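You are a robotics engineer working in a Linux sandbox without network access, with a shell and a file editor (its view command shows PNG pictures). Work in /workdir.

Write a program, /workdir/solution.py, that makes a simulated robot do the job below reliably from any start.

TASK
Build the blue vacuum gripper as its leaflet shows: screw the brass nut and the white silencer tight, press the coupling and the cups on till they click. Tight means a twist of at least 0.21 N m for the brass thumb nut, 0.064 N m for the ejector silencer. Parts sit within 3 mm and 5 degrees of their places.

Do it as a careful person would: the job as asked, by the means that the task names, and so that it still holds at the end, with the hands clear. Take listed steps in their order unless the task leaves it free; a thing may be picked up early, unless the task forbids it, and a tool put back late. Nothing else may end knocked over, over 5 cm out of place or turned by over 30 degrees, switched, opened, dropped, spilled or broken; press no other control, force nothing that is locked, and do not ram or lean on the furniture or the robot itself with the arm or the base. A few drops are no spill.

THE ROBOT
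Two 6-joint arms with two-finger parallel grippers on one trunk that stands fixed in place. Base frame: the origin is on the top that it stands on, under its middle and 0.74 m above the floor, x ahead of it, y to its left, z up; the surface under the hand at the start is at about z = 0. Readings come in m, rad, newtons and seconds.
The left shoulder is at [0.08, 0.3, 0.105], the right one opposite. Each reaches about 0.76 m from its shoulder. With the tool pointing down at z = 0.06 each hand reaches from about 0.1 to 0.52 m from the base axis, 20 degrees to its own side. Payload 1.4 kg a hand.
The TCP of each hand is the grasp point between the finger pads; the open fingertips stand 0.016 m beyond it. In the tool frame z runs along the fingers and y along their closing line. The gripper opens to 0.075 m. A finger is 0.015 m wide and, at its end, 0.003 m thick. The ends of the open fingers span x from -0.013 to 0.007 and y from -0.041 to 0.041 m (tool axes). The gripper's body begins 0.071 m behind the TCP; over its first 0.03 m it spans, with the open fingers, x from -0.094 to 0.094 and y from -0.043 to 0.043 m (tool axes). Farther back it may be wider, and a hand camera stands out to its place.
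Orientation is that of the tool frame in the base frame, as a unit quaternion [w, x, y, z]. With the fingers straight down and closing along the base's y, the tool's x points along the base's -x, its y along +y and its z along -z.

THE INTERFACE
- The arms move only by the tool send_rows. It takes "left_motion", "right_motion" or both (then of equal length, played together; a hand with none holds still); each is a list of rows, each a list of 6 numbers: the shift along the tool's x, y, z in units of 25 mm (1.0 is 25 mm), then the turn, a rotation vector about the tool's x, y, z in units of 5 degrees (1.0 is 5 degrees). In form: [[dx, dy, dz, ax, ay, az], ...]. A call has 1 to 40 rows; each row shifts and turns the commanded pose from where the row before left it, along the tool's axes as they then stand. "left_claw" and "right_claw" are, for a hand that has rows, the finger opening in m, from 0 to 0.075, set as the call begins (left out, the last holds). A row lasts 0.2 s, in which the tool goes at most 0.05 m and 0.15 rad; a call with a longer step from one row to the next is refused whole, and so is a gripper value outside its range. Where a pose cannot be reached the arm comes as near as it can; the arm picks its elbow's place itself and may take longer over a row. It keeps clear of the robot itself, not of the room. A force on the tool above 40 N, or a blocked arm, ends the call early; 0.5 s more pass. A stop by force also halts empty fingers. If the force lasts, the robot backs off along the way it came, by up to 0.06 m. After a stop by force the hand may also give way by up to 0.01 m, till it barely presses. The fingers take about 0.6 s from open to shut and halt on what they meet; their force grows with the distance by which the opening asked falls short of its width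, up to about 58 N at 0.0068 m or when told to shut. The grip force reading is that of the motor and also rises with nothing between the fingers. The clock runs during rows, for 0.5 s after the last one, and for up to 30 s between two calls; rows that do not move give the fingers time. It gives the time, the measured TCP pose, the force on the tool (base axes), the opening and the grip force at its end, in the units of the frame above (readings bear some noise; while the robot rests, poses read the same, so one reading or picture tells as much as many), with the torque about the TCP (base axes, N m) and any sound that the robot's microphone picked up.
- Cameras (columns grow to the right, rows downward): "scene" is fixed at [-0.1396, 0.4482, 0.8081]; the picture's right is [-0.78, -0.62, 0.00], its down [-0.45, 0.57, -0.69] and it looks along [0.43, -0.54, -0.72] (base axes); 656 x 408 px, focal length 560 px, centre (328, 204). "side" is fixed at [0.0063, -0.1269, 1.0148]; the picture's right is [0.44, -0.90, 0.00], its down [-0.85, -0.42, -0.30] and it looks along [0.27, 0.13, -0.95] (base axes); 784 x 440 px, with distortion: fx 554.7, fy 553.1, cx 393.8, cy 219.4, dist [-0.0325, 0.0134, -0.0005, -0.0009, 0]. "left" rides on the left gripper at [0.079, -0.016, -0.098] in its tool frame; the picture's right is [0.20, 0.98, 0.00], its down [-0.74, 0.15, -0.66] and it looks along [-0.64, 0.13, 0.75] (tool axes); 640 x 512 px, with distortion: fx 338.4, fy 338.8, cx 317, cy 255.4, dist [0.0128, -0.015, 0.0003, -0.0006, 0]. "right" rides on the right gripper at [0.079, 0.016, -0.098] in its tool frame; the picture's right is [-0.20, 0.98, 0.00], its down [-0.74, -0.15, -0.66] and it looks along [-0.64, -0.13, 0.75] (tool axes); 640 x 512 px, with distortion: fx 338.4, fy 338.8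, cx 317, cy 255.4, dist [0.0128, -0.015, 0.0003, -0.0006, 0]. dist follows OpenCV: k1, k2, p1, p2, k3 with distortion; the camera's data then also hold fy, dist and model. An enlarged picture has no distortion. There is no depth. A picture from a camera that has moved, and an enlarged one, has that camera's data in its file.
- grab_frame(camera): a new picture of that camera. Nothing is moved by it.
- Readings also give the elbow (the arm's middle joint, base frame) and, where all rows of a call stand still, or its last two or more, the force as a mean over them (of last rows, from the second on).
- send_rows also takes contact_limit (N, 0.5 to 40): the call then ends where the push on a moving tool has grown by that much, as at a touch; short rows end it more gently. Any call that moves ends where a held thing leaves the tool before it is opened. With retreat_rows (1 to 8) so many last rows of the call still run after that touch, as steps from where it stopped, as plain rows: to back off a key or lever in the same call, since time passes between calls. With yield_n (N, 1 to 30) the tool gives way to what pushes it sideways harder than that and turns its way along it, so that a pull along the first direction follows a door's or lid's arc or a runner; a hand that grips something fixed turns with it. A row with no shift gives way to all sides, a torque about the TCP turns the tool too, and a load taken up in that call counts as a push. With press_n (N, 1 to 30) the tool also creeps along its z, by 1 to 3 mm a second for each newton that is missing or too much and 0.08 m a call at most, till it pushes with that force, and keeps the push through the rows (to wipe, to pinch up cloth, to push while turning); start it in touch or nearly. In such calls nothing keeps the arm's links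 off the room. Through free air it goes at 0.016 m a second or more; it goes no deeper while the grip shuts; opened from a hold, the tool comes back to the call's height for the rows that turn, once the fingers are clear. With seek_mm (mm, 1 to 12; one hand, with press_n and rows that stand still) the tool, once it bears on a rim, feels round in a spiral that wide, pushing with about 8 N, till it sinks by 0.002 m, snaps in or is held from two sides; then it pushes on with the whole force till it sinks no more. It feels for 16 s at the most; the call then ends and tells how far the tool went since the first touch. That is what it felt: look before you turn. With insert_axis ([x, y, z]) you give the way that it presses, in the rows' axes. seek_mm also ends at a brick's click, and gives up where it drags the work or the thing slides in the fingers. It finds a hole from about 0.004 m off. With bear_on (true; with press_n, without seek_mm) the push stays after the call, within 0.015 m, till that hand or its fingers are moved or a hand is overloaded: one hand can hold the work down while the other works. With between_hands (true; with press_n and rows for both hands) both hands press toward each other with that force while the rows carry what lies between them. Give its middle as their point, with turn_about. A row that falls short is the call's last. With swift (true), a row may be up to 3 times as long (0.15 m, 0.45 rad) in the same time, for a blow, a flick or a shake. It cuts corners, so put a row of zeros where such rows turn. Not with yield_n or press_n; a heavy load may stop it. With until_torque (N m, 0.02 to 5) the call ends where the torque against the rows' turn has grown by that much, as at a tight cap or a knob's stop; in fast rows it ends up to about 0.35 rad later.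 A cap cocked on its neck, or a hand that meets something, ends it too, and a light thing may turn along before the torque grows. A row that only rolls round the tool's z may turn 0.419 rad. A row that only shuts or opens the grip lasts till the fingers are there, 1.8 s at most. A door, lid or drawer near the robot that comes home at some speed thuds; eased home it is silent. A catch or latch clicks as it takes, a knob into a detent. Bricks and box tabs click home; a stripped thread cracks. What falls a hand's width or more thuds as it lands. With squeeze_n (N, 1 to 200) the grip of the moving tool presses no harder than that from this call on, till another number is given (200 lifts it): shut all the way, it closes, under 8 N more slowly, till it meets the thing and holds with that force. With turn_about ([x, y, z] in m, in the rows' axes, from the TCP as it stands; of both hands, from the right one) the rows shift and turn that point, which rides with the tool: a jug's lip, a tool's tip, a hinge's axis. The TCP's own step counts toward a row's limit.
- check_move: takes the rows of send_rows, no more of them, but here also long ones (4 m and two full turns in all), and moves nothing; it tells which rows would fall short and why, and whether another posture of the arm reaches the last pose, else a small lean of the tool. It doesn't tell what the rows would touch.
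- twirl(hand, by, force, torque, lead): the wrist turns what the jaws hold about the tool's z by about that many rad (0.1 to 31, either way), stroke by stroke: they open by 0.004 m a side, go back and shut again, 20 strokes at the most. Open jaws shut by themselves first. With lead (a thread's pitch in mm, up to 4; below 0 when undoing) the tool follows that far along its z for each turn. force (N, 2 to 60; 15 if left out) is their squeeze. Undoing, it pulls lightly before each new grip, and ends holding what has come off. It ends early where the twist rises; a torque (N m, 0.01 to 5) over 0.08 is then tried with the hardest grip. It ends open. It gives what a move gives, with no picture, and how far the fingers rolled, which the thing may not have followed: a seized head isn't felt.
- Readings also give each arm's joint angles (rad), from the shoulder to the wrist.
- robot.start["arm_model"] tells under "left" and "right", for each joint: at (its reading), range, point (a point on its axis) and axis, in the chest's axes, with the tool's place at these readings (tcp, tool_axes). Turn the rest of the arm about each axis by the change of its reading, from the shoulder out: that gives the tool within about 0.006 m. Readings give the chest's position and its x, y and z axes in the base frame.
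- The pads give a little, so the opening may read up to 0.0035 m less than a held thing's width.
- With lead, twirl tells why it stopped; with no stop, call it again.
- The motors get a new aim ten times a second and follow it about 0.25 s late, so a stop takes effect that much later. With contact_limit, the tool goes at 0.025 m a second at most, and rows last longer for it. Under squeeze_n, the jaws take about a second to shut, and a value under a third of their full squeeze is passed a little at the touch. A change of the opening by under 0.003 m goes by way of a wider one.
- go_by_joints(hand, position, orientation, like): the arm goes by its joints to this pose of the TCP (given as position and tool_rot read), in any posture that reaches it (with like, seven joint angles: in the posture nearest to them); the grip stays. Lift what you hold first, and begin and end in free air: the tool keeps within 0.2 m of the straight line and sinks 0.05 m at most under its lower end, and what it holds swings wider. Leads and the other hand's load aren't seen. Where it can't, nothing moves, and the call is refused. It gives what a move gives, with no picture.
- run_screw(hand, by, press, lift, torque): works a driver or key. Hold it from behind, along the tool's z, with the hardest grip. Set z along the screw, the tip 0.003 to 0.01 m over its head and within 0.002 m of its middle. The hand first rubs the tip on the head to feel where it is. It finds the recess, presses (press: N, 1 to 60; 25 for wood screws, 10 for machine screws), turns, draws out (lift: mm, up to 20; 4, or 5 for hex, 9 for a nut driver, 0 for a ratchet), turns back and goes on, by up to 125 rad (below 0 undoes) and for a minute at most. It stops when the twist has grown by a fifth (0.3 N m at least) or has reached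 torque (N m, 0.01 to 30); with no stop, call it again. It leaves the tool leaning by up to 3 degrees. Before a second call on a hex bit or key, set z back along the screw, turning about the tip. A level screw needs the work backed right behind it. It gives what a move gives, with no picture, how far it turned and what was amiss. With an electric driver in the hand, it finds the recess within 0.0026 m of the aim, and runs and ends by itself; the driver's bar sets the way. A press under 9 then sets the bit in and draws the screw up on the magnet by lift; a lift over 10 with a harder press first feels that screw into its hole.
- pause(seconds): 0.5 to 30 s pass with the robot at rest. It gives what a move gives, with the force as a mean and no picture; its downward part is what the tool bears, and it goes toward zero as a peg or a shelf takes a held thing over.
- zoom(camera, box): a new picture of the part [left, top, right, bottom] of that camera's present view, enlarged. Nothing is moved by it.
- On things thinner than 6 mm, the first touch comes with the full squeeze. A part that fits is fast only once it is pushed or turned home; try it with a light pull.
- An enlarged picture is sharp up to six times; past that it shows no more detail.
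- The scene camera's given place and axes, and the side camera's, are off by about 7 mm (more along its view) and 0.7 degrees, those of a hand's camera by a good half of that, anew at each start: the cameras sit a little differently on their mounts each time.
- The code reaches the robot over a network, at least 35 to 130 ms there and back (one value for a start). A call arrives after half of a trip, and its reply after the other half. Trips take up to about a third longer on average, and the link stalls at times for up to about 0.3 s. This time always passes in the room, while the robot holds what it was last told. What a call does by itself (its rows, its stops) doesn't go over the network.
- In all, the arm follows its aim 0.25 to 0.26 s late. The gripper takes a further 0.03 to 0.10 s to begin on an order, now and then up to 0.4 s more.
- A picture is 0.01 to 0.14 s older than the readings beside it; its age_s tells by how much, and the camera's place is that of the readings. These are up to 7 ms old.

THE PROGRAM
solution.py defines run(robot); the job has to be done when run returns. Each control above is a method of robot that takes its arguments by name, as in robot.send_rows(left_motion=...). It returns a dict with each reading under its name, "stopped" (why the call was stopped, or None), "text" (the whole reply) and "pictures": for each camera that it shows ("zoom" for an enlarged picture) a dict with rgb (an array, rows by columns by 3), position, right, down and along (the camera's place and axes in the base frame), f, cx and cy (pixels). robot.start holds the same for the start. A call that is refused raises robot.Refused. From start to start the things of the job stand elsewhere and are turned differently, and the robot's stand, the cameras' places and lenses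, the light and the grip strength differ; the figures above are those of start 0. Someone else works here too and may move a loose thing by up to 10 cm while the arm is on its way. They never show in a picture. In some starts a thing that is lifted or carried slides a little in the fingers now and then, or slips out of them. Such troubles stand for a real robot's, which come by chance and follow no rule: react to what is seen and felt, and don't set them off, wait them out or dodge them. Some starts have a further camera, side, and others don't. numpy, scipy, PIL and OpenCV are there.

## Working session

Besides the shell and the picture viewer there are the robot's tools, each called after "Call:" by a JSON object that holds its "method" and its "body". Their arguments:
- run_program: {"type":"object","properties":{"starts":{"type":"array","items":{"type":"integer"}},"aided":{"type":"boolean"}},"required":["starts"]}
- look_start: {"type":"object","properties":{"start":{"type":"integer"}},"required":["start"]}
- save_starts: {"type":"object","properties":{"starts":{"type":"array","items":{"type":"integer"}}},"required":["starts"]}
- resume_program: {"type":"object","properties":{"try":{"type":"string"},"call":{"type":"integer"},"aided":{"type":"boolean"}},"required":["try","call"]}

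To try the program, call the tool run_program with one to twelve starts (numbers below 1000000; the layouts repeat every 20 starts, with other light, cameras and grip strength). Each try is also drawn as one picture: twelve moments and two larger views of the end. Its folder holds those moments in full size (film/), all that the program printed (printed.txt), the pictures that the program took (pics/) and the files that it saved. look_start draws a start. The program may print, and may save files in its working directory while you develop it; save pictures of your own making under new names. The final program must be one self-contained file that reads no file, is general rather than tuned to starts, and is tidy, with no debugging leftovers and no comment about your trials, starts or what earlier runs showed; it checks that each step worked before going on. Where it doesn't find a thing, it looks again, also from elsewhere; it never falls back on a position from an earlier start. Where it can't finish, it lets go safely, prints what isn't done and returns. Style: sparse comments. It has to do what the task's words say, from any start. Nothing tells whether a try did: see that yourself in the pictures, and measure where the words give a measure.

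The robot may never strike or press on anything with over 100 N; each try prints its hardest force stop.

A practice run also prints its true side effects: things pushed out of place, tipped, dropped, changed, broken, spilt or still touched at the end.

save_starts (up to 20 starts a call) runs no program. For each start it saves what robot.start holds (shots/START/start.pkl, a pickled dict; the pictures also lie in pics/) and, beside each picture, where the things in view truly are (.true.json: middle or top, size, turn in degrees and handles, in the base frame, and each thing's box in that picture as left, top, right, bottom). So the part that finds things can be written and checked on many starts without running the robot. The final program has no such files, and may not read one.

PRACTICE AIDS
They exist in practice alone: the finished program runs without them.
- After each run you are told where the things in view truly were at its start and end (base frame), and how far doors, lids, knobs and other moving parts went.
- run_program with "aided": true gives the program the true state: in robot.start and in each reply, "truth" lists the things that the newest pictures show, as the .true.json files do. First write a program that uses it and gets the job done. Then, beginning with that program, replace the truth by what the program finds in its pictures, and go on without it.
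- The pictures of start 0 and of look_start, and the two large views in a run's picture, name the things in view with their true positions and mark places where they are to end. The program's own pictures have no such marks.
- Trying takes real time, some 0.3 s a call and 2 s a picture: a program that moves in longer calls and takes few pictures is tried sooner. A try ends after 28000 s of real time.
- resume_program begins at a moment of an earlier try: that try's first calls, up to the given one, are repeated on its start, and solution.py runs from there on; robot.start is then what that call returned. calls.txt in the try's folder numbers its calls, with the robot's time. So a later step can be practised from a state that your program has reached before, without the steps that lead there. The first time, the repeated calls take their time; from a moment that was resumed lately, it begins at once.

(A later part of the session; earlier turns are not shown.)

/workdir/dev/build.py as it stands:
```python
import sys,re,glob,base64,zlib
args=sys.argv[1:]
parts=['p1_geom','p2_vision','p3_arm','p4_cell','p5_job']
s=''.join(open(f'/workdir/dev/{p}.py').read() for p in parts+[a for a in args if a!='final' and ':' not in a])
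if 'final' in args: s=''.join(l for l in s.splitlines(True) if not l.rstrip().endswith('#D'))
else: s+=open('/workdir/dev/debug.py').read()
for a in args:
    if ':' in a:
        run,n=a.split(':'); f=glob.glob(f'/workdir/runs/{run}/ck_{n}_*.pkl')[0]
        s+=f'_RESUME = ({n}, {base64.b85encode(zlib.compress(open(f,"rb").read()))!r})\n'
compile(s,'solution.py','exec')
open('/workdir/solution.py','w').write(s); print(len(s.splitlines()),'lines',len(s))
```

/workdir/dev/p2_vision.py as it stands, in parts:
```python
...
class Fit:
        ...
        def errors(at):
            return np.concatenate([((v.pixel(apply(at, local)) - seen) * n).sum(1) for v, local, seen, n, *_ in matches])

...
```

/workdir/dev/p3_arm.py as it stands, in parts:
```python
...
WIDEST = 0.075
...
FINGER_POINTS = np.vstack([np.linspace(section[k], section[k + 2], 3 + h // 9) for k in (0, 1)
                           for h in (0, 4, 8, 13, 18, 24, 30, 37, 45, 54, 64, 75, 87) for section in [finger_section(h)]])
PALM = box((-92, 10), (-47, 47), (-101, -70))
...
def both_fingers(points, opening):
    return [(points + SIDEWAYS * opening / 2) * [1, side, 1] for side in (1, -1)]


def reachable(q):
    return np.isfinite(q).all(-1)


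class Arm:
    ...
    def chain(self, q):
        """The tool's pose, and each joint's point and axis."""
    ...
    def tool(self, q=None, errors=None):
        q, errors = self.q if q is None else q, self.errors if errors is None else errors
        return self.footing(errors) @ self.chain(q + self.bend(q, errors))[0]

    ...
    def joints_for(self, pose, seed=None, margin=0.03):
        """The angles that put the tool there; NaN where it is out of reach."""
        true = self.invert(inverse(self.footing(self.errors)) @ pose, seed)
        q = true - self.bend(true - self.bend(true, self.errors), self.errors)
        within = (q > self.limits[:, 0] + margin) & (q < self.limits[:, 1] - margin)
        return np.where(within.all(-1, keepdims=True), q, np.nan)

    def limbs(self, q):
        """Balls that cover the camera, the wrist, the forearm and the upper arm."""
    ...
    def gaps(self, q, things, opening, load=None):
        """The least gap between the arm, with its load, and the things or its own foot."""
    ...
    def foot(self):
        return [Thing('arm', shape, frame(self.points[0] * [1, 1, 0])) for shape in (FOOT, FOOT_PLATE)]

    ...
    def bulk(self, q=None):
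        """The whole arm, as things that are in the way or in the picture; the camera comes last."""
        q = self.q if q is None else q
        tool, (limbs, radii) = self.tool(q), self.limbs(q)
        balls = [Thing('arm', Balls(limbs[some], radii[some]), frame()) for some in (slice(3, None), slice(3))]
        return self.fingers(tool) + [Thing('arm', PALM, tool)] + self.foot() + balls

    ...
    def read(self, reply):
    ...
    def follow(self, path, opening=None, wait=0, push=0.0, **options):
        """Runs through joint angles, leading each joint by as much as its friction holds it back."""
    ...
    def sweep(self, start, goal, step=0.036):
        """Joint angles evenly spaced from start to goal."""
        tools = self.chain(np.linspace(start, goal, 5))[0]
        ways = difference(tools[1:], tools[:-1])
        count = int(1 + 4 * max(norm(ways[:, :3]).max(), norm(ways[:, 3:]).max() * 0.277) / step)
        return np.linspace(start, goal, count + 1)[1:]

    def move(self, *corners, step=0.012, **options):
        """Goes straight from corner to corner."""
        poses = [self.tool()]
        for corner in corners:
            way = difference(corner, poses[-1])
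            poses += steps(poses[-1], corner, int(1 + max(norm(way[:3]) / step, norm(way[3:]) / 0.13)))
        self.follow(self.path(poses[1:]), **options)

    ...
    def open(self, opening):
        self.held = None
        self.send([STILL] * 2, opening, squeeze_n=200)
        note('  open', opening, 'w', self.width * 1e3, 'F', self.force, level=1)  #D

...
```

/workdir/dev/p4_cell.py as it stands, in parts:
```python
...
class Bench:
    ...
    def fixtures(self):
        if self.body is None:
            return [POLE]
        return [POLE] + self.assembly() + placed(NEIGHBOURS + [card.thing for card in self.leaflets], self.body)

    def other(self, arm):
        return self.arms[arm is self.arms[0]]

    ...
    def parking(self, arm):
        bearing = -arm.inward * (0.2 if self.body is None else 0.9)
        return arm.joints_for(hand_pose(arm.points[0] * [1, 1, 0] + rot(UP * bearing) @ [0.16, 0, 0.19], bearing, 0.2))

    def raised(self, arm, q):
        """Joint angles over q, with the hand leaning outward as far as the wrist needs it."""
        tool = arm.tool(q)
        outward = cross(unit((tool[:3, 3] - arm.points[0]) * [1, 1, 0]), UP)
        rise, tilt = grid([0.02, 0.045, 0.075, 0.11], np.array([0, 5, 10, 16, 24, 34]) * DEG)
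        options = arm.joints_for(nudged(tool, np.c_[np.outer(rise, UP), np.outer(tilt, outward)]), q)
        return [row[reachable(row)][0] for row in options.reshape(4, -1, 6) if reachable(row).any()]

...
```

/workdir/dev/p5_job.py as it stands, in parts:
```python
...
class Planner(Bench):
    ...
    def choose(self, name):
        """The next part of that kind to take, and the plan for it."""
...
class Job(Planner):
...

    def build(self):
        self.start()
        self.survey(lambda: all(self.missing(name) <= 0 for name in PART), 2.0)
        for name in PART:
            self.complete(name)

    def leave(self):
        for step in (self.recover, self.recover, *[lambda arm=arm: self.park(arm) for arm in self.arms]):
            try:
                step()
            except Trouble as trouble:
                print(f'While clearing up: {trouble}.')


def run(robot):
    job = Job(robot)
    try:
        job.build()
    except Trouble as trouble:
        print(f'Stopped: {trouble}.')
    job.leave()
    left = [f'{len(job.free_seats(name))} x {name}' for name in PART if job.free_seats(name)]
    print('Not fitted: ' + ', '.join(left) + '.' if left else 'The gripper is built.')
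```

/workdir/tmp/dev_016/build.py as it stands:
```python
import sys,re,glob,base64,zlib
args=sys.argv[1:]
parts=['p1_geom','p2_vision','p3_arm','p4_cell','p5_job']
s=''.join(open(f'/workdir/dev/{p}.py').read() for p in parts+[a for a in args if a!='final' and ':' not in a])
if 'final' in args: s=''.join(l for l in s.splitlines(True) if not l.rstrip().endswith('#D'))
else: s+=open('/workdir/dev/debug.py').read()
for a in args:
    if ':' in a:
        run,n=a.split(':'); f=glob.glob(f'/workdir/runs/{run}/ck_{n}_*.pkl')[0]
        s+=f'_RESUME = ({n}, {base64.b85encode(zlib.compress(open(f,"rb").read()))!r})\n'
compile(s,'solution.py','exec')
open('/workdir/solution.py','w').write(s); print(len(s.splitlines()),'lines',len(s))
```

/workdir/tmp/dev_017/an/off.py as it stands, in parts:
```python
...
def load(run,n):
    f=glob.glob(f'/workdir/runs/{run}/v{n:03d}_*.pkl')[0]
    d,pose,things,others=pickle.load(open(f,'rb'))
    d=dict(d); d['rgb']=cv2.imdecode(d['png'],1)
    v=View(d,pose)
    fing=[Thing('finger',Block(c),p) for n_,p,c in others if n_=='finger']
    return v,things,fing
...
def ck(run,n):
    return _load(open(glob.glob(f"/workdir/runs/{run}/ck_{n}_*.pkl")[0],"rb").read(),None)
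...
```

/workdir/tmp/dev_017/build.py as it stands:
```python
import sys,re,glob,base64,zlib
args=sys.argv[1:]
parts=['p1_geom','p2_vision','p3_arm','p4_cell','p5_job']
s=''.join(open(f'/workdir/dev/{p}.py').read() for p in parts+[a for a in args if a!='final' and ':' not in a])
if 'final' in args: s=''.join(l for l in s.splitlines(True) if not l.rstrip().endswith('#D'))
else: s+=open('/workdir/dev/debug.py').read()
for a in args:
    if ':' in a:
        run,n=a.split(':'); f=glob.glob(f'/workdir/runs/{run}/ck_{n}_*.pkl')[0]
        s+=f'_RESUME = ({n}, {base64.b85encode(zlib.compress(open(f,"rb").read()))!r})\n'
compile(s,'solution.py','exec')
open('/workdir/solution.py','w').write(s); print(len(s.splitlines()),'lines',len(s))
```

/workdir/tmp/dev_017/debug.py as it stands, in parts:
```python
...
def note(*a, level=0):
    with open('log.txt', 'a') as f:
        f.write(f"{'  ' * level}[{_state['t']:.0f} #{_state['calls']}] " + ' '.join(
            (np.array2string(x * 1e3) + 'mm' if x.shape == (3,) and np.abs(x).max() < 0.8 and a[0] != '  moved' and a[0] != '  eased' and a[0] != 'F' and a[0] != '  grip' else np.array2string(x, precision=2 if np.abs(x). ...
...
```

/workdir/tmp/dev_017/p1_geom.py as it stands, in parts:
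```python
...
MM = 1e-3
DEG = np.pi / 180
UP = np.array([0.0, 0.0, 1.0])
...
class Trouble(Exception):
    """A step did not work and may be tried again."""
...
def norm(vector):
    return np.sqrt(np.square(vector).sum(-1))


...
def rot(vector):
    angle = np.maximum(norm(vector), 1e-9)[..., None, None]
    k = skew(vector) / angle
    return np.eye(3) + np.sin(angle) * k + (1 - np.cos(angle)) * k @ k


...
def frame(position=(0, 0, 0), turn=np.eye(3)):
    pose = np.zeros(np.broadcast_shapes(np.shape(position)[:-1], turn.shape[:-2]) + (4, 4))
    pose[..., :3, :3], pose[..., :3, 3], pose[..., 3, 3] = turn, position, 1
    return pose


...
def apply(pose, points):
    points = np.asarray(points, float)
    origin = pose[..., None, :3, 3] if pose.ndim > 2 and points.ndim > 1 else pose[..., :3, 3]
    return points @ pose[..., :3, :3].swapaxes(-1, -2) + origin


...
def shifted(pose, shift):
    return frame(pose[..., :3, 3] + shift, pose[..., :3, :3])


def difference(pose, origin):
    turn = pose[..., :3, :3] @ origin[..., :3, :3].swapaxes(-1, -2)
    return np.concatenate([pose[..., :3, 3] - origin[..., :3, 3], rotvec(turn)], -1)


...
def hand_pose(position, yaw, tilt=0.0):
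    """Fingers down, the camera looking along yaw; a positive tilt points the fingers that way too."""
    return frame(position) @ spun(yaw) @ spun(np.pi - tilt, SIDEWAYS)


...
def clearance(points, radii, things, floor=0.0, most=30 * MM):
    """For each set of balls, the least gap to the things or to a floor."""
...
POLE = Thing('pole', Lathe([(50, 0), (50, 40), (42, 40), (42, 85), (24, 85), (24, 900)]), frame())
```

```bash
cd /workdir; grep -v '^  ' runs/019_start3/log.txt | grep -vE 'seen-nom|\] body|observe' | awk '/shifting/{f=1} f' | cut -c1-250 | head -30; grep -A14 shifting runs/019_start3/log.txt | head -40 | cut -c1-200;  grep -v '^  ' runs/019_start25/log.txt | grep -vE 'seen-nom|\] body|held|align' | cut -c1-250 | tail -n 42; ls runs/019_start25 | grep ck
```

```text
[227 #99] PLAN stem shifting [  30.7 -148.3    7.8]mm right 5.7 tilt 0 [ 109.  -147.7   11.6]mm
[254 #103] part stem [np.float64(0.72), np.float64(0.18)] 110 [  37.9 -166.9   12.5]mm [  1.2   3.9   0.9   5.7   2.4 129.6]
[259 #108] in tool [   2.6    5.2   58.4  -35.6  -13.1 -129. ]
[266 #111] TROUBLE the fingers missed the stem
[266 #111] MARK stem
[283 #116] PLAN stem shifting [  31.1 -147.4    7.8]mm right 5.8 tilt 0 [ 160.6 -157.    11.6]mm
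[300 #120] part stem [np.float64(0.63), np.float64(0.24)] 98 [  38.7 -167.9   13.3]mm [  1.6   1.9   1.7   7.2   2.7 105.7]
[308 #125] in tool [  -0.7   -0.7   54.8  -13.7   -0.6 -109. ]
[317 #130] TROUBLE the fingers missed the stem
[317 #130] MARK stem
[319 #132] PLAN stem shifting [  30.7 -147.6    7.8]mm right 7.1 tilt 0 [ 114.6 -190.2   11.6]mm
[348 #136] part stem [np.float64(0.71), np.float64(0.2)] 107 [  38.1 -166.9   12.7]mm [  1.5   3.1   1.1   5.2   2.2 130.3]
[354 #141] in tool [  -0.9    4.9   57.6  -35.1  -11.9 -125.4]
[363 #146] TROUBLE the fingers missed the stem
[363 #146] MARK stem
[370 #150] PLAN stem shifting [  30.5 -145.4    7.8]mm right 7.4 tilt 0 [  73.7 -105.6   11.6]mm
[384 #154] part stem [np.float64(0.7), np.float64(0.19)] 107 [  38.2 -166.9   12.7]mm [  -3.9   -1.4    1.1    6.5    2.7 -133. ]
[390 #159] in tool [ -6.9   4.6  56.6 -20.8 -17.8 123. ]
[398 #162] TROUBLE the fingers missed the stem
[398 #162] MARK stem
[404 #165] PLAN stem shifting [  31.6 -149.     7.8]mm right 6.8 tilt 0 [ 134.5 -191.    11.6]mm
[420 #168] part stem [np.float64(0.23), np.float64(0.18)] 36 [  42.3 -166.2   11.4]mm [ -0.9   3.   -0.2   0.6   0.3 -33.8]
[420 #170] part stem [np.float64(0.61), np.float64(0.28)] 93 [  38.4 -168.3   13.6]mm [  2.1   0.4   2.    7.6   2.8 106.5]
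[429 #174] in tool [  3.4   1.3  55.5  -6.6   5.7 157.6]
[438 #179] TROUBLE the fingers missed the stem
[438 #179] MARK stem
[441 #181] PLAN stem shifting [  30.8 -147.3    7.8]mm right 6.3 tilt 0 [ 105.2 -126.4   11.6]mm
[471 #184] part stem [np.float64(0.63), np.float64(0.24)] 97 [  37.9 -168.    13.5]mm [  1.2   1.7   1.9   7.1   2.6 108.1]
[480 #189] in tool [  -2.4    1.1   54.9   -9.1   -1.9 -113.4]
[489 #194] TROUBLE the fingers missed the stem
[227 #99] PLAN stem shifting [  30.7 -148.3    7.8]mm right 5.7 tilt 0 [ 109.  -147.7   11.6]mm
  [227 #99] travel left 1 [159.5 425.4 190. ]mm
  [244 #100]   moved 24 [ 1.6 -0.5 -1.   0.5 -3.5  2.5] F [1.8 1.2 1.8] M [ 0.02 -0.09  0.01] w 21.9 None
  [244 #100] travel right 2 [  30.  -148.5   46. ]mm
  [252 #101]   moved 34 [-0.3 -2.6  2.5 13.2 -6.2  8.6] F [ 2.5  0.8 -1. ] M [0.01 0.01 0.02] w 62.3 None
  [254 #102]   moved 4 [-2.8  5.6 32.9 46.2  1.2  1.7] F [ 0.3 -0.4  3.2] M [-0.08 -0.12 -0.03] w 62.3 None
[254 #103] part stem [np.float64(0.72), np.float64(0.18)] 110 [  37.9 -166.9   12.5]mm [  1.2   3.9   0.9   5.7   2.4 129.6]
    [254 #104] blob brass stem 99 [  28.8 -144.7    7.8]mm [0.83 0.16 1.   1.  ]
[254 #104] observe right 192 ['rac0', 'cup0', 'cup0', 'pla0', 'cup0', 'sil0', 'cou0', 'nut0', 'cup0', 'ste99', 'rac0']
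  [257 #105]   eased [  -1.     2.7   31.3   37.5    2.2 -129.1] F [-0.4 -0.5  2.3] e [ -11.9   19.2  112.9  -98.4  -17.1 -140.8] None
  [258 #106]   moved 5 [  -1.     2.7   57.7   38.4    1.4 -127.9] F [-1.3 -0.5  1.4] M [-0.03 -0.07 -0.04] w 62.3 None
  [258 #107]   eased [  -1.     2.6   59.3   37.5    2.2 -129.1] F [ 0.1 -0.9  1.6] e [ -11.2   58.7  207.4 -232.6  -17.1 -140.1] None
  [259 #108]   eased [  -1.     2.6   59.3   37.5    2.2 -129.1] F [-1.2 -1.5  1.8] e [ -11.2   58.7  207.4 -232.6  -17.1 -140.1] None
[259 #108] in tool [   2.6    5.2   58.4  -35.6  -13.1 -129. ]
  [263 #109]   shut 28 w 0 22 F [0.05 0.02 0.94]
--
[283 #116] PLAN stem shifting [  31.1 -147.4    7.8]mm right 5.8 tilt 0 [ 160.6 -157.    11.6]mm
  [283 #116] travel left 1 [159.5 425.4 190. ]mm
  [295 #117]   moved 19 [-1.6  2.8  3.8 13.8 -2.2 20. ] F [2.2 0.2 1.4] M [0.02 0.02 0.03] w 75 None
  [295 #117] travel right 2 [  31.7 -147.2   46. ]mm
  [299 #118]   moved 12 [-0.7  1.2  2.9 14.4  2.5 -2.3] F [ 0.9 -2.1  0.5] M [-0.06  0.04  0.02] w 63 None
  [300 #119]   moved 2 [ 0.9  3.2 28.7 -3.6  0.7 -4.5] F [-0.2 -0.5  1.5] M [-0.09  0.04 -0.03] w 63 None
[300 #120] part stem [np.float64(0.63), np.float64(0.24)] 98 [  38.7 -167.9   13.3]mm [  1.6   1.9   1.7   7.2   2.7 105.7]
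    [300 #121] blob orange cup 0 [175.1  75.   12. ]mm [0.97 0.01 0.79 1.  ]
    [300 #121] blob orange cup 0 [ 197.4 -314.4   12. ]mm [0.93 0.01 0.68 1.  ]
    [300 #121] blob brass stem 99 [  30.6 -146.1    7.8]mm [0.87 0.14 1.   1.  ]
    [300 #121] blob brass stem 99 [248.  152.7   7.8]mm [0.65 0.07 0.45 1.  ]
    [300 #121] blob blue coupling 0 [ 137.1 -101.6   11.9]mm [0.86 0.   1.   1.  ]
    [300 #121] blob dark coupling 0 [217.9 -71.4  11.9]mm [0.95 0.04 0.45 1.  ]
[300 #121] observe right 174 ['rac0', 'cup0', 'cup0', 'pla0', 'cup0', 'sil0', 'cou0', 'nut0', 'cup0', 'rac0', 'ste99']
  [305 #122]   eased [   1.5    1.7   26.5  -11.4   -3.3 -109. ] F [ 0.2 -0.4  0.9] e [  16.    22.    93.5 -126.2   -4.9  -92.9] None
--
[319 #132] PLAN stem shifting [  30.7 -147.6    7.8]mm right 7.1 tilt 0 [ 114.6 -190.2   11.6]mm
  [319 #132] travel right 3 [  30.  -147.8   46. ]mm
  [341 #133]   moved 3 [-0.2 -1.2  1.7 -0.  -3.7  1.2] F [-0.8 -0.2 -0.2] M [-0.06 -0.01  0.03] w 63 None
  [347 #134]   moved 22 [-0.4  1.3  1.1  6.2  8.7  0.3] F [0.9 0.4 1.2] M [-0.04  0.05 -0.04] w 63 None
  [348 #135]   moved 4 [ 0.7  4.9 33.4 46.8  0.4  1.7] F [-2.1 -2.   2.1] M [ 0.02 -0.07 -0.05] w 63 None
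[348 #136] part stem [np.float64(0.71), np.float64(0.2)] 107 [  38.1 -166.9   12.7]mm [  1.5   3.1   1.1   5.2   2.2 130.3]
    [348 #137] blob brass stem 99 [  28.9 -144.4    7.8]mm [0.83 0.16 1.   1.  ]
[348 #137] observe right 164 ['rac0', 'cup0', 'cup0', 'pla0', 'cup0', 'sil0', 'cou0', 'nut0', 'cup0', 'rac0', 'ste99']
[126 #42] in tool [ 0.6  0.8  1.5  4.3 -1.1 -4.3]
[141 #52] peck stem [0. 0. 0.]mm miss [ 1.8  0.6 11.9]mm F [0.4 0.9 5.4] 
[144 #53] peck stem [0. 0. 0.]mm miss [-0.6  0.2  6.2]mm F [1.  1.3 1.1] 
[146 #54] press 3 [-0.8  1.  -0.1]mm F [-0.6 -0.3  2.2] 
[150 #58] INSPECT stem [0.77 0.8  0.79 0.47] 104 height -0.183 was 0
[150 #58] MARK stem
[150 #58] PLAN stem direct [ 307.3 -212.6   23.5]mm right 3.2 tilt 0 None
[155 #61] part stem [np.float64(0.73), np.float64(0.25)] 103 [ 307.1 -211.8   -0.4]mm [-0.1  0.8 -0.4 -1.2  3.5  0. ]
[155 #62] observe right 222 ['cup0', 'ste0', 'cou0', 'rac0', 'cup0', 'ste0', 'cup0', 'ste0', 'nut0', 'sil0', 'cup0', 'pla0', 'cou0']
[163 #64] in tool [ 0.  -0.1  1.3  0.5 -1.8 -0.5]
[179 #74] peck stem [0. 0. 0.]mm miss [ 1.1  0.6 12.5]mm F [ 1.2 -0.3  4.7] 
[182 #75] peck stem [0. 0. 0.]mm miss [ 0.3 -0.6  6.7]mm F [-1.6 -0.7 -0.3] 
[184 #76] press 3 [-0.8 -0.   0.4]mm F [-1.8 -1.   0.9] 
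[187 #80] INSPECT stem [0.74 0.76 0.73 0.48] 101 height 1.04 was 0.436
[187 #80] MARK stem
[187 #80] PLAN stem direct [296.1 106.8  23.5]mm left 3.1 tilt 0 None
[187 #80] TROUBLE no free way for the left arm
[187 #80] MARK stem
[187 #80] PLAN stem direct [296.1 106.8  23.5]mm left 3.3 tilt 0 None
[187 #80] TROUBLE no free way for the left arm
[187 #80] MARK stem
[187 #80] PLAN stem direct [296.1 106.8  23.5]mm left 3.3 tilt 0 None
[187 #80] TROUBLE no free way for the left arm
[187 #80] MARK stem
[187 #80] PLAN stem direct [296.1 106.8  23.5]mm left 3.4 tilt 0 None
[187 #80] TROUBLE no free way for the left arm
[187 #80] MARK stem
[187 #80] PLAN stem direct [296.1 106.8  23.5]mm left 3.2 tilt 0 None
[187 #80] TROUBLE no free way for the left arm
[187 #80] MARK stem
[187 #80] PLAN stem direct [296.1 106.8  23.5]mm left 3.2 tilt 0 None
[187 #80] TROUBLE no free way for the left arm
[187 #80] MARK stem
[187 #80] PLAN stem direct [296.1 106.8  23.5]mm left 3.5 tilt 0 None
[187 #80] TROUBLE no free way for the left arm
[187 #80] MARK stem
[187 #80] PLAN stem direct [296.1 106.8  23.5]mm left 3.5 tilt 0 None
[187 #80] TROUBLE no free way for the left arm
[187 #80] MARK stem
[187 #80] PLAN stem direct [296.1 106.8  23.5]mm left 3.6 tilt 0 None
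[187 #80] TROUBLE no free way for the left arm
[187 #80] cpu 102
ck_37_stem.pkl
ck_58_stem.pkl
ck_80_stem.pkl
```

```bash
cd /workdir; grep -E '^#(101|102|105|106|107|109|110|119|135) ' runs/019_start3/texts.txt | cut -c1-900; cut -d'}' -f2- runs/01[6-9]*/texts.txt | tr '|' '\n' | sed 's/[-0-9.]\+/N/g' | sort | uniq -c | sort -rn | head -30 | cut -c1-260; cat > /tmp/a.py <<'EOF'
exec(open('/workdir/dev/an/off.py').read())
np.set_printoptions(precision=2)
job=ck('019_start25',80)
job.setbacks=0
thing,plan=job.choose('stem')
arm=plan.arm
goal=arm.joints_for(shifted(plan.grasp, UP * plan.rise))
print('q',arm.q,'goal',goal, arm.tool()[:3,3], arm.tool(goal)[:3,3], 'other', job.other(arm).q, job.parking(job.other(arm)), job.parking(arm))
things = job.fixtures() + job.loose + job.other(arm).bulk()
def g(q): return sorted((round(float(arm.gaps(q,[o],0.07))*1e3),o.name) for o in things)[:2]
print(g(arm.q), g(goal))
for q in job.raised(arm,arm.q): print('raised',q,g(q))
for q in job.raised(arm,goal): print('raised',q,g(q))
EOF
python /tmp/a.py 2>&1 | cut -c1-400
```

```text
#101 send_rows {'right_motion': 36, 'right_claw': 0.063} right joints allow a turn about the tool's z of: [4.014, -0.524]
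#102 send_rows {'right_motion': 5, 'right_claw': 0.063} right hand out of reach, approached as far as the arm can: row 3 (row 3: the arm would meet the robot's body; short by 0.005 m and 0.0 rad) | right joints allow a turn about the tool's z of: [0.0, 0.0]
#105 send_rows {'right_motion': 9} right hand out of reach, approached as far as the arm can: row 1 (row 1: the arm would meet the robot's body; short by 0.003 m and 0.035 rad) | right joints allow a turn about the tool's z of: [0.0, 0.0]
#106 send_rows {'right_motion': 5} right hand out of reach, approached as far as the arm can: row 1 (row 1: the arm would meet the robot's body; short by 0.013 m and 0.035 rad) | right joints allow a turn about the tool's z of: [0.0, 0.0]
#107 send_rows {'right_motion': 9} right hand out of reach, approached as far as the arm can: row 1 (row 1: the arm would meet the robot's body; short by 0.012 m and 0.052 rad) | right joints allow a turn about the tool's z of: [0.0, 0.0]
#109 send_rows {'right_motion': 3, 'squeeze_n': 28, 'right_claw': 0.0} right joints allow a turn about the tool's z of: [3.84, -0.698]
#110 send_rows {'right_motion': 2, 'squeeze_n': 200, 'right_claw': 0.063} right joints allow a turn about the tool's z of: [3.84, -0.524]
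#119 send_rows {'right_motion': 3, 'right_claw': 0.063} right hand out of reach, approached as far as the arm can: row 1 (row 1: the arm would meet the robot's body; short by 0.007 m and 0.0 rad) | right joints allow a turn about the tool's z of: [0.0, 0.0]
#135 send_rows {'right_motion': 5, 'right_claw': 0.063} right hand out of reach, approached as far as the arm can: row 3 (row 3: the arm would meet the robot's body; short by 0.006 m and 0.017 rad) | right joints allow a turn about the tool's z of: [3.84, -0.524]
   1339  right joints allow a turn about the tool's z of: [N, N]
    434  left joints allow a turn about the tool's z of: [N, N]
    418  taken
    358  N times; it has an f, cx and cy of its own
     40  right hand out of reach, approached as far as the arm can: row N (row N: the arm would meet the robot's body; short by N m and N rad) 
      9  right joints allow a turn about the tool's z of: [N, N] 
      9  heard: snap
      1  strokes: N 
      1  stopped: the twist at the wrist rose to the torque asked for
      1  stopped in row N (right hand): the held thing left the tool; the commanded pose is now the measured one
      1  right hand out of reach, approached as far as the arm can: row N (row N: the arm can't take that pose from this posture; short by N m and N rad) 
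      1  left joints allow a turn about the tool's z of: [N, N] 
      1  fingers rolled: N 
q [-0.94 -0.41  1.88  1.43  1.57 -0.08] goal [ 0.72  0.27  1.72  1.09  1.56 -0.1 ] [0.16 0.43 0.19] [0.3  0.11 0.07] other [ 0.65  0.49  1.32  1.41  1.57 -0.83] [nan nan nan nan nan nan] [-0.95 -0.42  1.88  1.43  1.56 -0.08]
[(30, 'arm'), (30, 'arm')] [(-33, 'arm'), (-1, 'arm')]
raised [-0.94 -0.38  1.78  1.5   1.57 -0.08] [(30, 'arm'), (30, 'arm')]
raised [-0.95 -0.49  1.74  1.47  1.56 -0.09] [(30, 'arm'), (30, 'arm')]
raised [-0.96 -0.51  1.63  1.49  1.55 -0.09] [(30, 'arm'), (30, 'arm')]
raised [-0.97 -0.54  1.51  1.5   1.53 -0.1 ] [(30, 'arm'), (30, 'arm')]
raised [ 0.72  0.26  1.65  1.17  1.56 -0.1 ] [(-40, 'arm'), (13, 'arm')]
raised [ 0.72  0.25  1.56  1.26  1.56 -0.1 ] [(-37, 'arm'), (13, 'arm')]
raised [ 0.72  0.26  1.43  1.38  1.56 -0.1 ] [(-18, 'arm'), (17, 'arm')]
raised [ 0.72  0.2   1.35  1.43  1.56 -0.1 ] [(4, 'arm'), (30, 'arm')]
```

```bash
cd /workdir && python - <<'EOF'
p='dev/p4_cell.py'; s=open(p).read()
s=s.replace('''        bearing = -arm.inward * (0.2 if self.body is None else 0.9)
        return arm.joints_for(hand_pose(arm.points[0] * [1, 1, 0] + rot(UP * bearing) @ [0.16, 0, 0.19], bearing, 0.2))
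''','''        return np.array([-0.2 if self.body is None else -0.9, -0.41, 1.86, 1.44, np.pi / 2, 0])
''')
open(p,'w').write(s)
open('dev/x2.py','w').write('''

def build(self):
    import pickle, re
    for arm in self.arms:
        arm.move(hand_pose(arm.tool()[:3, 3] * [0.65, 1, 0] + 0.14 * UP, 0.0), step=0.036, opening=WIDEST)
    self.body = frame([0.34, 0, 0.044])
    for arm in self.arms:
        q = self.parking(arm); arm.follow(arm.sweep(arm.q, q), wait=1)
    arm, out, rng = self.arms[0], [], np.random.default_rng(0)
    for home, opening in (([1.1, 0.1, 1.5, 1.3, np.pi / 2, 0], 0.03), ([1.1, 0.1, 1.5, 1.3, np.pi / 2, 0], 0.075)):
        arm.follow(arm.sweep(arm.q, np.array(home)), opening, wait=3)
        n = 0
        while n < 260:
            p = np.r_[rng.uniform([-0.04, -0.42], [0.24, 0.06]), 0.018]
            pose = hand_pose(p, rng.uniform(-np.pi, np.pi), rng.uniform(-0.7, 0.7) * (rng.random() < 0.6))
            up = arm.joints_for(shifted(pose, np.outer(np.linspace(0.12, 0, 16), UP)))
            if not reachable(up[-4:]).all(): continue
            up = up[reachable(up)]
            if arm.gaps(up[-1], [POLE], opening) < -0.02 or arm.gaps(up[-1], [POLE], opening) > 0.029 and norm(p[:2]) > 0.2 and norm(p[:2] - arm.points[0][:2]) > 0.2: continue
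            path = np.r_[np.linspace(arm.aim, up[0], 25)[1:], up[1:]]
            rows, last = [], arm.chain(arm.aim)[0]
            for goal in arm.chain(path)[0]:
                step = difference(goal, last)
                rows.append(np.r_[step[:3] @ last[:3, :3] / 0.025, step[3:] @ last[:3, :3] / (5 * DEG)].tolist()); last = goal
            try: r = arm.robot.check_move(right_motion=rows)
            except Exception as e: note('refused', e); continue
            if n < 6: note({k: v for k, v in r.items() if k != 'pictures'})
            out.append((opening, path, r['text'])); n += 1
    pickle.dump(out, open('guard.pkl', 'wb'))
    raise Trouble('mapped')
Job.build = build
''')
EOF
python dev/build.py x2
```

```text
2026 lines 102259
```

Call:
{"method": "run_program", "body": {"starts": [3]}}

```text
start 3: the program ran to its end; ended at 103 s after 527 calls; force stops 0; side effects: none; picture: runs/020_start3/film.png
truly, at the start (base frame, m): cup stem middle [0.13, -0.19, 0.024], turned -62.0 degrees; cup stem middle [0.032, -0.147, 0.008], turned 58.0 degrees; cup stem middle [0.432, 0.094, 0.024], turned -82.0 degrees; cup stem middle [0.103, 0.02, 0.024], turned 150.0 degrees; clamp plate middle [0.209, -0.394, 0.005], turned -8.0 degrees; brass thumb nut middle [0.244, 0.125, 0.008], turned 97.0 degrees; ejector silencer middle [0.386, 0.038, 0.015], turned 167.0 degrees; hose coupling middle [0.136, -0.104, 0.012], turned -157.0 degrees; suction cup middle [0.345, 0.149, 0.012], turned -79.0 degrees; suction cup middle [0.17, 0.066, 0.012], turned 150.0 degrees; suction cup middle [0.199, -0.315, 0.012], turned -143.0 degrees; suction cup middle [0.274, -0.321, 0.012], turned 39.0 degrees; pump diaphragm middle [0.368, 0.305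, 0.007], turned -90.0 degrees; inlet filter middle [0.365, 0.23, 0.02], turned -90.0 degrees; vacuum gripper leaflet middle [0.491, -0.216, 0.133], turned -89.0 degrees; valve plate middle [0.26, 0.308, 0.005], turned -90.0 degrees
truly, at the end (base frame, m): cup stem middle [0.13, -0.19, 0.024], turned -62.0 degrees; cup stem middle [0.032, -0.147, 0.008], turned 58.0 degrees; cup stem middle [0.432, 0.094, 0.024], turned -82.0 degrees; cup stem middle [0.103, 0.02, 0.024], turned 150.0 degrees; clamp plate middle [0.209, -0.394, 0.005], turned -8.0 degrees; brass thumb nut middle [0.244, 0.125, 0.008], turned 97.0 degrees; ejector silencer middle [0.386, 0.038, 0.015], turned 167.0 degrees; hose coupling middle [0.136, -0.104, 0.012], turned -157.0 degrees; suction cup middle [0.345, 0.149, 0.012], turned -79.0 degrees; suction cup middle [0.17, 0.066, 0.012], turned 150.0 degrees; suction cup middle [0.199, -0.315, 0.012], turned -143.0 degrees; suction cup middle [0.274, -0.321, 0.012], turned 39.0 degrees; link pipe middle [0.135, 0.475, 0.013], turned -90.0 degrees; pump drive middle [0.24, 0.475, 0.05], turned -90.0 degrees; black thumb nut middle [0.135, 0.365, 0.008], turned -90.0 degrees; green lens middle [0.07, -0.555, 0.028], turned -90.0 degrees
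Stopped: mapped.
Not fitted: 4 x stem, 1 x plate, 1 x nut, 1 x silencer, 1 x coupling, 4 x cup.
```

```bash
cd /workdir; grep -v '^  ' runs/020_start3/log.txt | head -8 | cut -c1-900; python - <<'EOF'
import pickle,re,collections
out=pickle.load(open('/workdir/runs/020_start3/guard.pkl','rb'))
c=collections.Counter(re.sub(r'[-0-9.]+','N',re.sub(r'(\d+, )+','',t))[:260] for _,_,t in out)
for k,v in c.most_common(14): print(v,repr(k))
EOF
```

```text
[13 #6] {'stopped': None, 'text': 'every row is in reach', 'every row is in reach': ''}
[13 #7] {'stopped': None, 'text': 'every row is in reach', 'every row is in reach': ''}
[13 #8] {'stopped': None, 'text': "right hand would fall short: row 23, 24, 25, 26, 27, 28, 29, 30, 31, 32, 33, 34, 35 (row 23: the arm would meet the robot's body; short by 0.009 m and 0.07 rad; no clear posture reaches the last pose from here; it does with the tool turned by [-0.471, -0.052, -0.227] rad about the base axes)", 'right hand would fall short': "row 23, 24, 25, 26, 27, 28, 29, 30, 31, 32, 33, 34, 35 (row 23: the arm would meet the robot's body; short by 0.009 m and 0.07 rad; no clear posture reaches the last pose from here; it does with the tool turned by [-0.471, -0.052, -0.227] rad about the base axes)"}
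[13 #9] {'stopped': None, 'text': "right hand would fall short: row 19, 20, 21, 22, 23, 24, 25, 26, 27, 28, 29, 30, 31, 32, 33, 34, 35 (row 19: the arm would meet the robot's body; short by 0.009 m and 0.035 rad; another posture of the arm reaches the last pose)", 'right hand would fall short': "row 19, 20, 21, 22, 23, 24, 25, 26, 27, 28, 29, 30, 31, 32, 33, 34, 35 (row 19: the arm would meet the robot's body; short by 0.009 m and 0.035 rad; another posture of the arm reaches the last pose)"}
[13 #10] {'stopped': None, 'text': 'every row is in reach', 'every row is in reach': ''}
[13 #11] {'stopped': None, 'text': 'every row is in reach', 'every row is in reach': ''}
[57 #267] {'stopped': None, 'text': 'every row is in reach', 'every row is in reach': ''}
[57 #268] {'stopped': None, 'text': 'every row is in reach', 'every row is in reach': ''}
306 'every row is in reach'
109 "right hand would fall short: row N (row N: the arm would meet the robot's body; short by N m and N rad; no clear posture reaches the last pose from here; it does with the tool turned by [N] rad about the base axes)"
85 "right hand would fall short: row N (row N: the arm would meet the robot's body; short by N m and N rad; no clear posture reaches the last pose from here)"
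20 "right hand would fall short: row N (row N: the arm would meet the robot's body; short by N m and N rad; another posture of the arm reaches the last pose)"
```

```bash
cd /workdir; cat > /tmp/g.py <<'EOF'
exec(open('/workdir/dev/an/off.py').read())
import re
np.set_printoptions(precision=2)
out=pickle.load(open('/workdir/runs/020_start3/guard.pkl','rb'))
job=ck('018_start3',103); arm=job.arms[0]
Q=[];Y=[];O=[];S=[]
for op,path,t in out:
    m=re.search(r'short: row (\d+).*short by ([\d.]+) m and ([\d.]+)',t)
    k=int(m[1])-1 if m else len(path)
    for i in range(max(k-8,0),k): Q.append(path[i]);Y.append(0);O.append(op);S.append(0)
    if m: Q.append(path[k]);Y.append(1);O.append(op);S.append(float(m[2]))
Q,Y,O,S=map(np.array,(Q,Y,O,S))
pickle.dump((Q,Y,O,S),open('/tmp/gq.pkl','wb'))
tool,points,axes=arm.chain(Q)
def hand(op): return np.vstack([PALM.corners]+both_fingers(FINGER_POINTS,op))
F={}
H=np.array([apply(t,hand(o)) for t,o in zip(tool,O)])
e=arm.errors.copy(); arm.errors[:]=0
L,R=arm.limbs(Q)
F['hand-pole']=clearance(H,np.zeros(1),[POLE],-1,.2)
F['cam-pole']=clearance(L[:,:3],R[:3],[POLE],-1,.2)
F['wrist-pole']=clearance(L[:,3:8],R[3:8],[POLE],-1,.2)
F['fore-pole']=clearance(L[:,8:],R[8:],[POLE],-1,.2)
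F['hand-foot']=clearance(H,np.zeros(1),arm.foot()[:1],-1,.2)
F['cam-foot']=clearance(L[:,:3],R[:3],arm.foot()[:1],-1,.2)
F['wrist-foot']=clearance(L[:,3:8],R[3:8],arm.foot()[:1],-1,.2)
for k,v in F.items(): print(k,'free min',np.sort(v[Y==0])[[0,5,20]]*1e3)
print(list(F))
idx=np.flatnonzero(Y==1)
for i in idx[:70]:
    print(O[i],Q[i],(tool[i,:3,3]*1e3).round(),np.array([v[i] for v in F.values()]).__mul__(1e3).round(),S[i])
EOF
python /tmp/g.py 2>&1 | cut -c1-200
```

```text
hand-pole free min [-23.6  -22.78 -21.79]
cam-pole free min [-30.68 -17.25  -8.6 ]
wrist-pole free min [-59.09 -52.27 -41.72]
fore-pole free min [-51.91 -37.72 -26.43]
hand-foot free min [-11.4   -5.    -2.43]
cam-foot free min [-17.33 -14.25  -8.7 ]
wrist-foot free min [10.07 18.06 22.28]
['hand-pole', 'cam-pole', 'wrist-pole', 'fore-pole', 'hand-foot', 'cam-foot', 'wrist-foot']
0.03 [ 1.26 -0.6   2.54  1.49  2.09 -0.97] [ 181. -298.  106.] [177. 200. 106. 139. -11.  60.   2.] 0.009
0.03 [ 1.8  -0.06  2.01  1.44  1.53  0.09] [  15. -154.  111.] [ 34. 117. -43. -17.  82.  80. 137.] 0.009
0.03 [ 1.46 -0.65  2.49  1.31  1.57 -1.25] [ 113. -208.   69.] [108. 200.  66. 133.   4.  46.  23.] 0.005
0.03 [ 2.68 -0.68  2.51  1.19  1.4  -0.95] [ -35. -245.   60.] [159. 168. 177. 186.  -1.  14.  33.] 0.003
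0.03 [ 1.01 -0.71  2.41  1.45  1.57  1.08] [  67. -214.   93.] [153. 149. 148. 174.  -8.  48.  30.] 0.008
0.03 [ 1.57 -0.5   2.55  1.09  1.57  1.43] [  15. -168.   37.] [ 84. 130.  29. 102.  36.  76.  41.] 0.005
0.03 [1.38 0.18 2.08 0.88 1.57 1.56] [72. -1. 15.] [ 14. -13.  44.  45. 195. 200. 199.] 0.004
0.03 [ 1.88 -0.72  2.47  1.33  1.69 -1.97] [  79. -160.   85.] [109. 135.  55. 139.  -8.  91.  24.] 0.008
0.03 [ 1.55  0.04  2.17  0.93  1.57 -1.05] [103. -59.  30.] [  9. 103.  -0.   4. 139. 134. 166.] 0.008
0.03 [ 0.47 -0.69  2.49  1.31  1.48 -1.21] [ 158. -280.   69.] [193. 200. 200. 200.  -5.  36.  22.] 0.008
0.03 [-0.92 -0.6   2.33  1.49  1.64 -0.77] [  70. -384.  109.] [200. 200. 200. 119.  -3.  61.  48.] 0.005
0.03 [ 1.96 -0.51  2.26  1.49  1.54  0.37] [  10. -234.  117.] [115. 200.  33. 100.   8.  65.  68.] 0.003
0.03 [ 1.4  -0.48  2.57  1.05  1.57 -1.11] [ 120. -189.   29.] [ 80. 200.  59. 112.  21.  49.  42.] 0.008
0.03 [-0.72 -0.34  2.52  0.93  1.58  0.21] [ 164. -379.   21.] [200. 200. 200. 177.  56. -15.  73.] 0.007
0.03 [ 1.76 -0.09  1.83  1.32  1.64 -1.18] [ 65. -43. 149.] [-19.  65. -64. -13. 158. 183. 191.] 0.005
0.03 [ 1.8   0.37  1.45  1.44  1.74 -0.54] [ 40.   6. 120.] [-21.  -0. -15. -43. 200. 187. 200.] 0.009
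0.03 [ 1.91 -0.24  1.98  1.37  1.89 -0.64] [  73. -104.  155.] [ -1. 110. -19.  34. 106. 119. 150.] 0.006
0.03 [ 1.56 -0.74  2.42  1.47  1.57  1.48] [  17. -213.   93.] [143. 171.  72. 148.  -4.  61.  27.] 0.007
0.03 [ 0.18 -0.22  2.47  0.89  1.57  0.13] [ 203. -269.   13.] [200. 200. 200. 200.  79.  -7.  92.] 0.007
0.03 [1.51 0.12 1.79 1.23 1.57 2.03] [ 40.  25. 103.] [-10.   3.  13.   8. 184. 200. 200.] 0.006
0.03 [ 0.44 -0.23  2.45  1.48  1.96 -0.51] [ 134. -356.   96.] [200. 200. 200. 200.  -3.  47.  30.] 0.012
0.03 [ 1.43 -0.49  2.41  1.22  1.57 -0.6 ] [ 100. -195.   69.] [106. 200.  49. 104.  18.  11.  56.] 0.006
0.03 [ 1.74  0.03  1.78  1.39  1.77 -0.4 ] [ 72. -69. 138.] [-16.  71. -43. -44. 152. 123. 196.] 0.007
0.03 [-2.47 -0.57  2.5   1.39  1.24  1.08] [  62. -414.   85.] [200. 200. 200. 193.   1.  57.  18.] 0.01
0.03 [ 1.73  0.08  1.8   1.38  1.69 -0.17] [ 51. -75. 120.] [-22.  63. -42. -54. 154. 107. 195.] 0.013
0.03 [ 1.75 -0.    1.74  1.34  1.57  0.21] [  6. -62. 144.] [-18.  58. -45. -36. 173. 125. 200.] 0.011
0.03 [ 1.59  0.28  1.84  0.98  1.54 -0.67] [77.  8. 39.] [ -7.  60.  -0.  -7. 200. 159. 200.] 0.008
0.03 [ 1.49 -0.39  2.56  0.98  1.57 -0.95] [ 107. -173.   21.] [ 60. 178.  32.  91.  30.  39.  59.] 0.007
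0.03 [-1.45 -0.61  2.45  1.27  1.43 -1.33] [  56. -419.   69.] [200. 200. 200.  95.  15.  56.  38.] 0.006
0.03 [-2.34 -0.62  2.51  1.26  1.57 -1.05] [ -34. -341.   61.] [200. 200. 200. 176.  -3.  37.  27.] 0.005
0.03 [ 1.8  -0.15  1.77  1.37  1.56  0.22] [ -1. -85. 170.] [ -3.  90. -47.   8. 155. 121. 197.] 0.009
0.03 [ 1.75 -0.13  1.85  1.38  1.53  0.12] [  12. -102.  149.] [  2.  97. -50.  -1. 136. 104. 178.] 0.01
0.03 [ 1.81 -0.13  1.81  1.35  1.57 -0.85] [ 37. -67. 157.] [-18.  72. -48.   1. 145. 141. 189.] 0.007
0.03 [ 1.61  0.04  1.94  1.16  1.57 -1.04] [ 89. -42.  86.] [ -4.  87. -12. -17. 154. 153. 188.] 0.004
0.03 [-2.55 -0.21  2.5   1.34  1.2   0.61] [  62. -400.   71.] [200. 200. 200. 200.  -3.  38.  36.] 0.008
0.03 [-0.98 -0.72  2.4   1.47  1.21 -1.55] [ 128. -369.   92.] [200. 200. 200.  95.  -2.  45.  37.] 0.008
0.03 [-1.32 -0.34  2.48  1.08  1.53  0.52] [ 116. -405.   37.] [200. 200. 200. 158.  31.  19.  64.] 0.008
0.03 [ 2.15 -0.74  2.57  1.05  1.68  0.37] [  -3. -200.   52.] [104. 200.  79. 152.  14. -17.  36.] 0.008
0.03 [ 1.93 -0.34  2.56  0.92  1.57  0.55] [  -6. -191.   13.] [ 55. 166.   7.  77.  35.  26.  67.] 0.008
0.03 [-1.65 -0.4   2.58  1.    1.66 -1.08] [  -2. -416.   21.] [200. 200. 200. 149.  27.  56.  50.] 0.008
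0.03 [ 1.74  0.2   1.64  1.4   1.75 -0.32] [ 59. -36. 125.] [-20.  35. -47. -45. 189. 142. 200.] 0.005
0.03 [ 1.77  0.16  1.7   1.4   1.78 -0.35] [ 58. -48. 126.] [-23.  41. -60. -58. 175. 134. 200.] 0.01
0.03 [ 1.69  0.07  1.77  1.38  1.67 -0.21] [ 58. -71. 127.] [-13.  66. -36. -45. 158. 112. 199.] 0.005
0.03 [ 1.48 -0.64  2.73  0.96  1.95 -1.81] [ 173. -174.   37.] [107. 190.  62. 137.   5.  86.  21.] 0.008
0.03 [-2.44 -0.61  2.69  1.02  1.1  -1.47] [  -6. -403.   13.] [200. 200. 200. 188.   9.  46.  23.] 0.008
0.03 [-1.81 -0.71  2.44  1.41  1.57 -1.99] [  -8. -404.   85.] [200. 200. 200. 100.  -5.  85.  25.] 0.006
0.03 [-0.11 -0.72  2.46  1.49  2.15  1.72] [ 137. -363.   84.] [200. 200. 200. 200. -12.  25.  25.] 0.015
0.03 [-1.2  -0.52  2.43  1.24  1.57 -0.88] [  68. -415.   69.] [200. 200. 200. 117.  11.  32.  47.] 0.006
0.03 [-0.46 -0.52  2.58  0.89  1.64  0.33] [ 185. -360.   29.] [200. 200. 200. 174.  42. -10.  60.] 0.005
0.03 [ 0.3  -0.06  2.37  1.04  1.63 -0.26] [ 197. -279.   22.] [200. 200. 200. 200.  71.  -3. 102.] 0.008
0.03 [ 2.03 -0.65  2.48  1.31  1.57 -1.29] [  54. -191.   69.] [123. 163.  59. 129.   7.  50.  26.] 0.006
0.03 [ 1.73 -0.08  1.77  1.36  1.6  -0.46] [ 47. -67. 157.] [-12.  78. -57. -13. 156. 121. 200.] 0.011
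0.03 [ 1.74 -0.58  2.45  1.36  2.01  1.77] [  72. -182.   69.] [105. 117.  33. 109.  18.  62.  34.] 0.008
0.03 [ 2.81 -0.77  2.43  1.49  1.57  1.46] [ -29. -316.   93.] [197. 200. 200. 200. -10.  58.  24.] 0.015
0.03 [ 1.64 -0.09  1.78  1.27  1.45 -0.59] [ 46. -45. 153.] [-17.  75. -29.  -4. 166. 123. 200.] 0.006
0.03 [-0.89 -0.62  2.4   1.5   1.75 -0.92] [  47. -387.  101.] [200. 200. 200. 119.  -6.  57.  29.] 0.007
0.03 [-1.5  -0.6   2.47  1.28  1.57  1.03] [ 106. -396.   69.] [200. 200. 200.  99.   1.  40.  33.] 0.006
0.03 [ 1.87 -0.63  2.54  0.68  1.36 -0.33] [ -22. -109.   69.] [ 27. 131.  17. 121.  77.   4.  90.] 0.008
0.03 [-1.36 -0.7   2.45  1.31  1.38 -1.13] [  74. -402.   76.] [200. 200. 200.  75.  -7.  33.  33.] 0.008
0.03 [ 2.28 -0.68  2.48  1.36  1.5  -1.88] [   8. -194.   69.] [127.  96. 104. 150.  -1.  74.  20.] 0.004
0.03 [1.71 0.07 1.79 1.39 1.54 0.04] [ 23. -81. 123.] [-20.  63. -36. -47. 155. 110. 195.] 0.015
0.03 [ 0.79 -0.66  2.49  1.32  1.57  1.18] [  96. -205.   69.] [157. 115. 186. 190.  -2.  42.  21.] 0.006
0.03 [ 1.32 -0.23  2.5   0.8   0.98  1.69] [-14. -71.  62.] [  6.  11.  59.  89.  86. 151.  96.] 0.006
0.03 [-1.1  -0.64  2.58  1.2   1.57  1.38] [ 147. -373.   45.] [200. 200. 200.  99.  10.  49.  16.] 0.008
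0.03 [ 0.38 -0.65  2.4   1.42  1.61 -0.93] [ 149. -310.   93.] [200. 200. 200. 200.  -5.  47.  35.] 0.003
0.03 [ 1.16 -0.71  2.46  1.37  1.51 -1.31] [ 126. -228.   77.] [138. 200. 120. 161.  -3.  44.  23.] 0.003
0.03 [ 2.1  -0.48  2.43  1.25  1.63 -0.84] [  44. -187.   69.] [ 98. 161.  51. 103.  12.  35.  50.] 0.006
0.03 [ 1.75 -0.56  2.41  0.97  1.45 -0.36] [  25. -135.   77.] [ 40. 157.   2. 103.  61. -16.  87.] 0.007
0.03 [ 0.81 -0.61  2.47  1.29  1.57  1.19] [ 101. -197.   69.] [153. 108. 183. 186.   7.  49.  30.] 0.005
0.03 [ 1.48 -0.49  2.51  1.21  1.1  -1.77] [  35. -168.   45.] [ 94. 143.  46. 104.  33.  74.  39.] 0.006
```

```bash
cd /workdir; cat > /tmp/g2.py <<'EOF'
exec(open('/workdir/dev/an/off.py').read())
np.set_printoptions(precision=3)
Q,Y,O,S=pickle.load(open('/tmp/gq.pkl','rb'))
job=ck('018_start3',103); arm=job.arms[0]
tool,points,axes=arm.chain(Q)
print(arm.points)
# arm points
names=[];P=[]
for x in range(-100,101,20):
  for y in range(-60,61,20):
    for z in range(-220,21,20):
      names.append(('tool',x,y,z)); P.append(apply(tool,np.array([x,y,z])*MM))
for k in (2,3,4):
  for s in np.linspace(0,1,9):
    names.append(('link',k,s)); P.append(points[:,k]*(1-s)+points[:,k+1 if k<5 else k]*s)
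for s in range(-60,61,15):
    names.append(('motor',s)); P.append(points[:,4]+axes[:,4]*s*MM)
P=np.array(P,np.float32)
B=[];bn=[]
base=arm.points[0]
# vertical segments
segs=[]
for c,nm in ((np.zeros(2),'pole'),(base[:2],'foot')):
  for dx in range(-40,41,20):
    for dy in range(-40,41,20):
      for z0,z1 in ((0,0),(0,.03),(0,.06),(0,.09),(0,.12),(0,.15),(.06,.06),(.09,.09),(.12,.12),(.15,.15),(.09,.15),(0,.25),(0,1)):
        segs.append((nm,dx,dy,z0,z1,c+np.array([dx,dy])*MM))
res=[]
free=Y==0
for nm,dx,dy,z0,z1,c in segs:
    d=np.sqrt(((P[...,:2]-c.astype(np.float32))**2).sum(-1)+(P[...,2]-P[...,2].clip(z0,z1))**2)
    th=np.partition(d[:,free],2,axis=1)[:,2]
    cov=d[:,~free]<th[:,None]+1*MM
    for i in np.argsort(-cov.sum(1))[:25]: res.append((cov[i],names[i],(nm,dx,dy,z0,z1),th[i]))
left=np.ones((~free).sum(),bool)
for _ in range(14):
    c,n,s,th=max(res,key=lambda r:(r[0]&left).sum())
    print(n,s,round(th*1e3),(c&left).sum(),c.sum()); left&=~c
print(left.sum(),len(left))
EOF
time python /tmp/g2.py 2>&1 | cut -c1-200
```

```text
[[ 0.06  -0.3    0.064]
 [ 0.08  -0.3    0.105]
 [ 0.195 -0.299  0.343]
 [ 0.446 -0.297  0.362]
 [ 0.484 -0.297  0.287]
 [ 0.443 -0.297  0.253]]
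('link', 2, np.float64(0.0)) ('foot', 0, 0, 0, 0.15) 215 63 63
('link', 2, np.float64(0.0)) ('foot', 0, 0, 0, 0.12) 239 32 32
('link', 2, np.float64(0.0)) ('foot', 0, 0, 0, 0.25) 118 27 27
('link', 3, np.float64(0.625)) ('pole', -40, 20, 0, 1) 62 14 14
('tool', 0, 20, -20) ('pole', -40, 40, 0, 0.09) 103 9 10
('tool', -40, 0, -100) ('pole', -40, 20, 0, 0.03) 159 6 6
('tool', 0, 0, 20) ('foot', -20, 0, 0, 0.03) 91 6 7
('tool', -40, 20, -20) ('foot', 20, -40, 0, 0.03) 93 5 7
('tool', 20, 60, -20) ('pole', -40, 20, 0, 0.12) 52 4 9
('tool', -60, 60, -40) ('pole', 0, -20, 0, 0.12) 35 4 6
('tool', -40, -20, -60) ('pole', -40, 20, 0, 0.15) 103 3 13
('tool', -20, -60, 20) ('pole', -40, 40, 0, 0.03) 108 3 3
('tool', -80, 0, 0) ('pole', 20, 40, 0, 0.15) 17 3 6
('tool', -60, 60, 0) ('foot', -40, -20, 0, 0.03) 74 3 6
32 214
real	3m58.454s
user	3m31.316s
sys	0m27.176s
```

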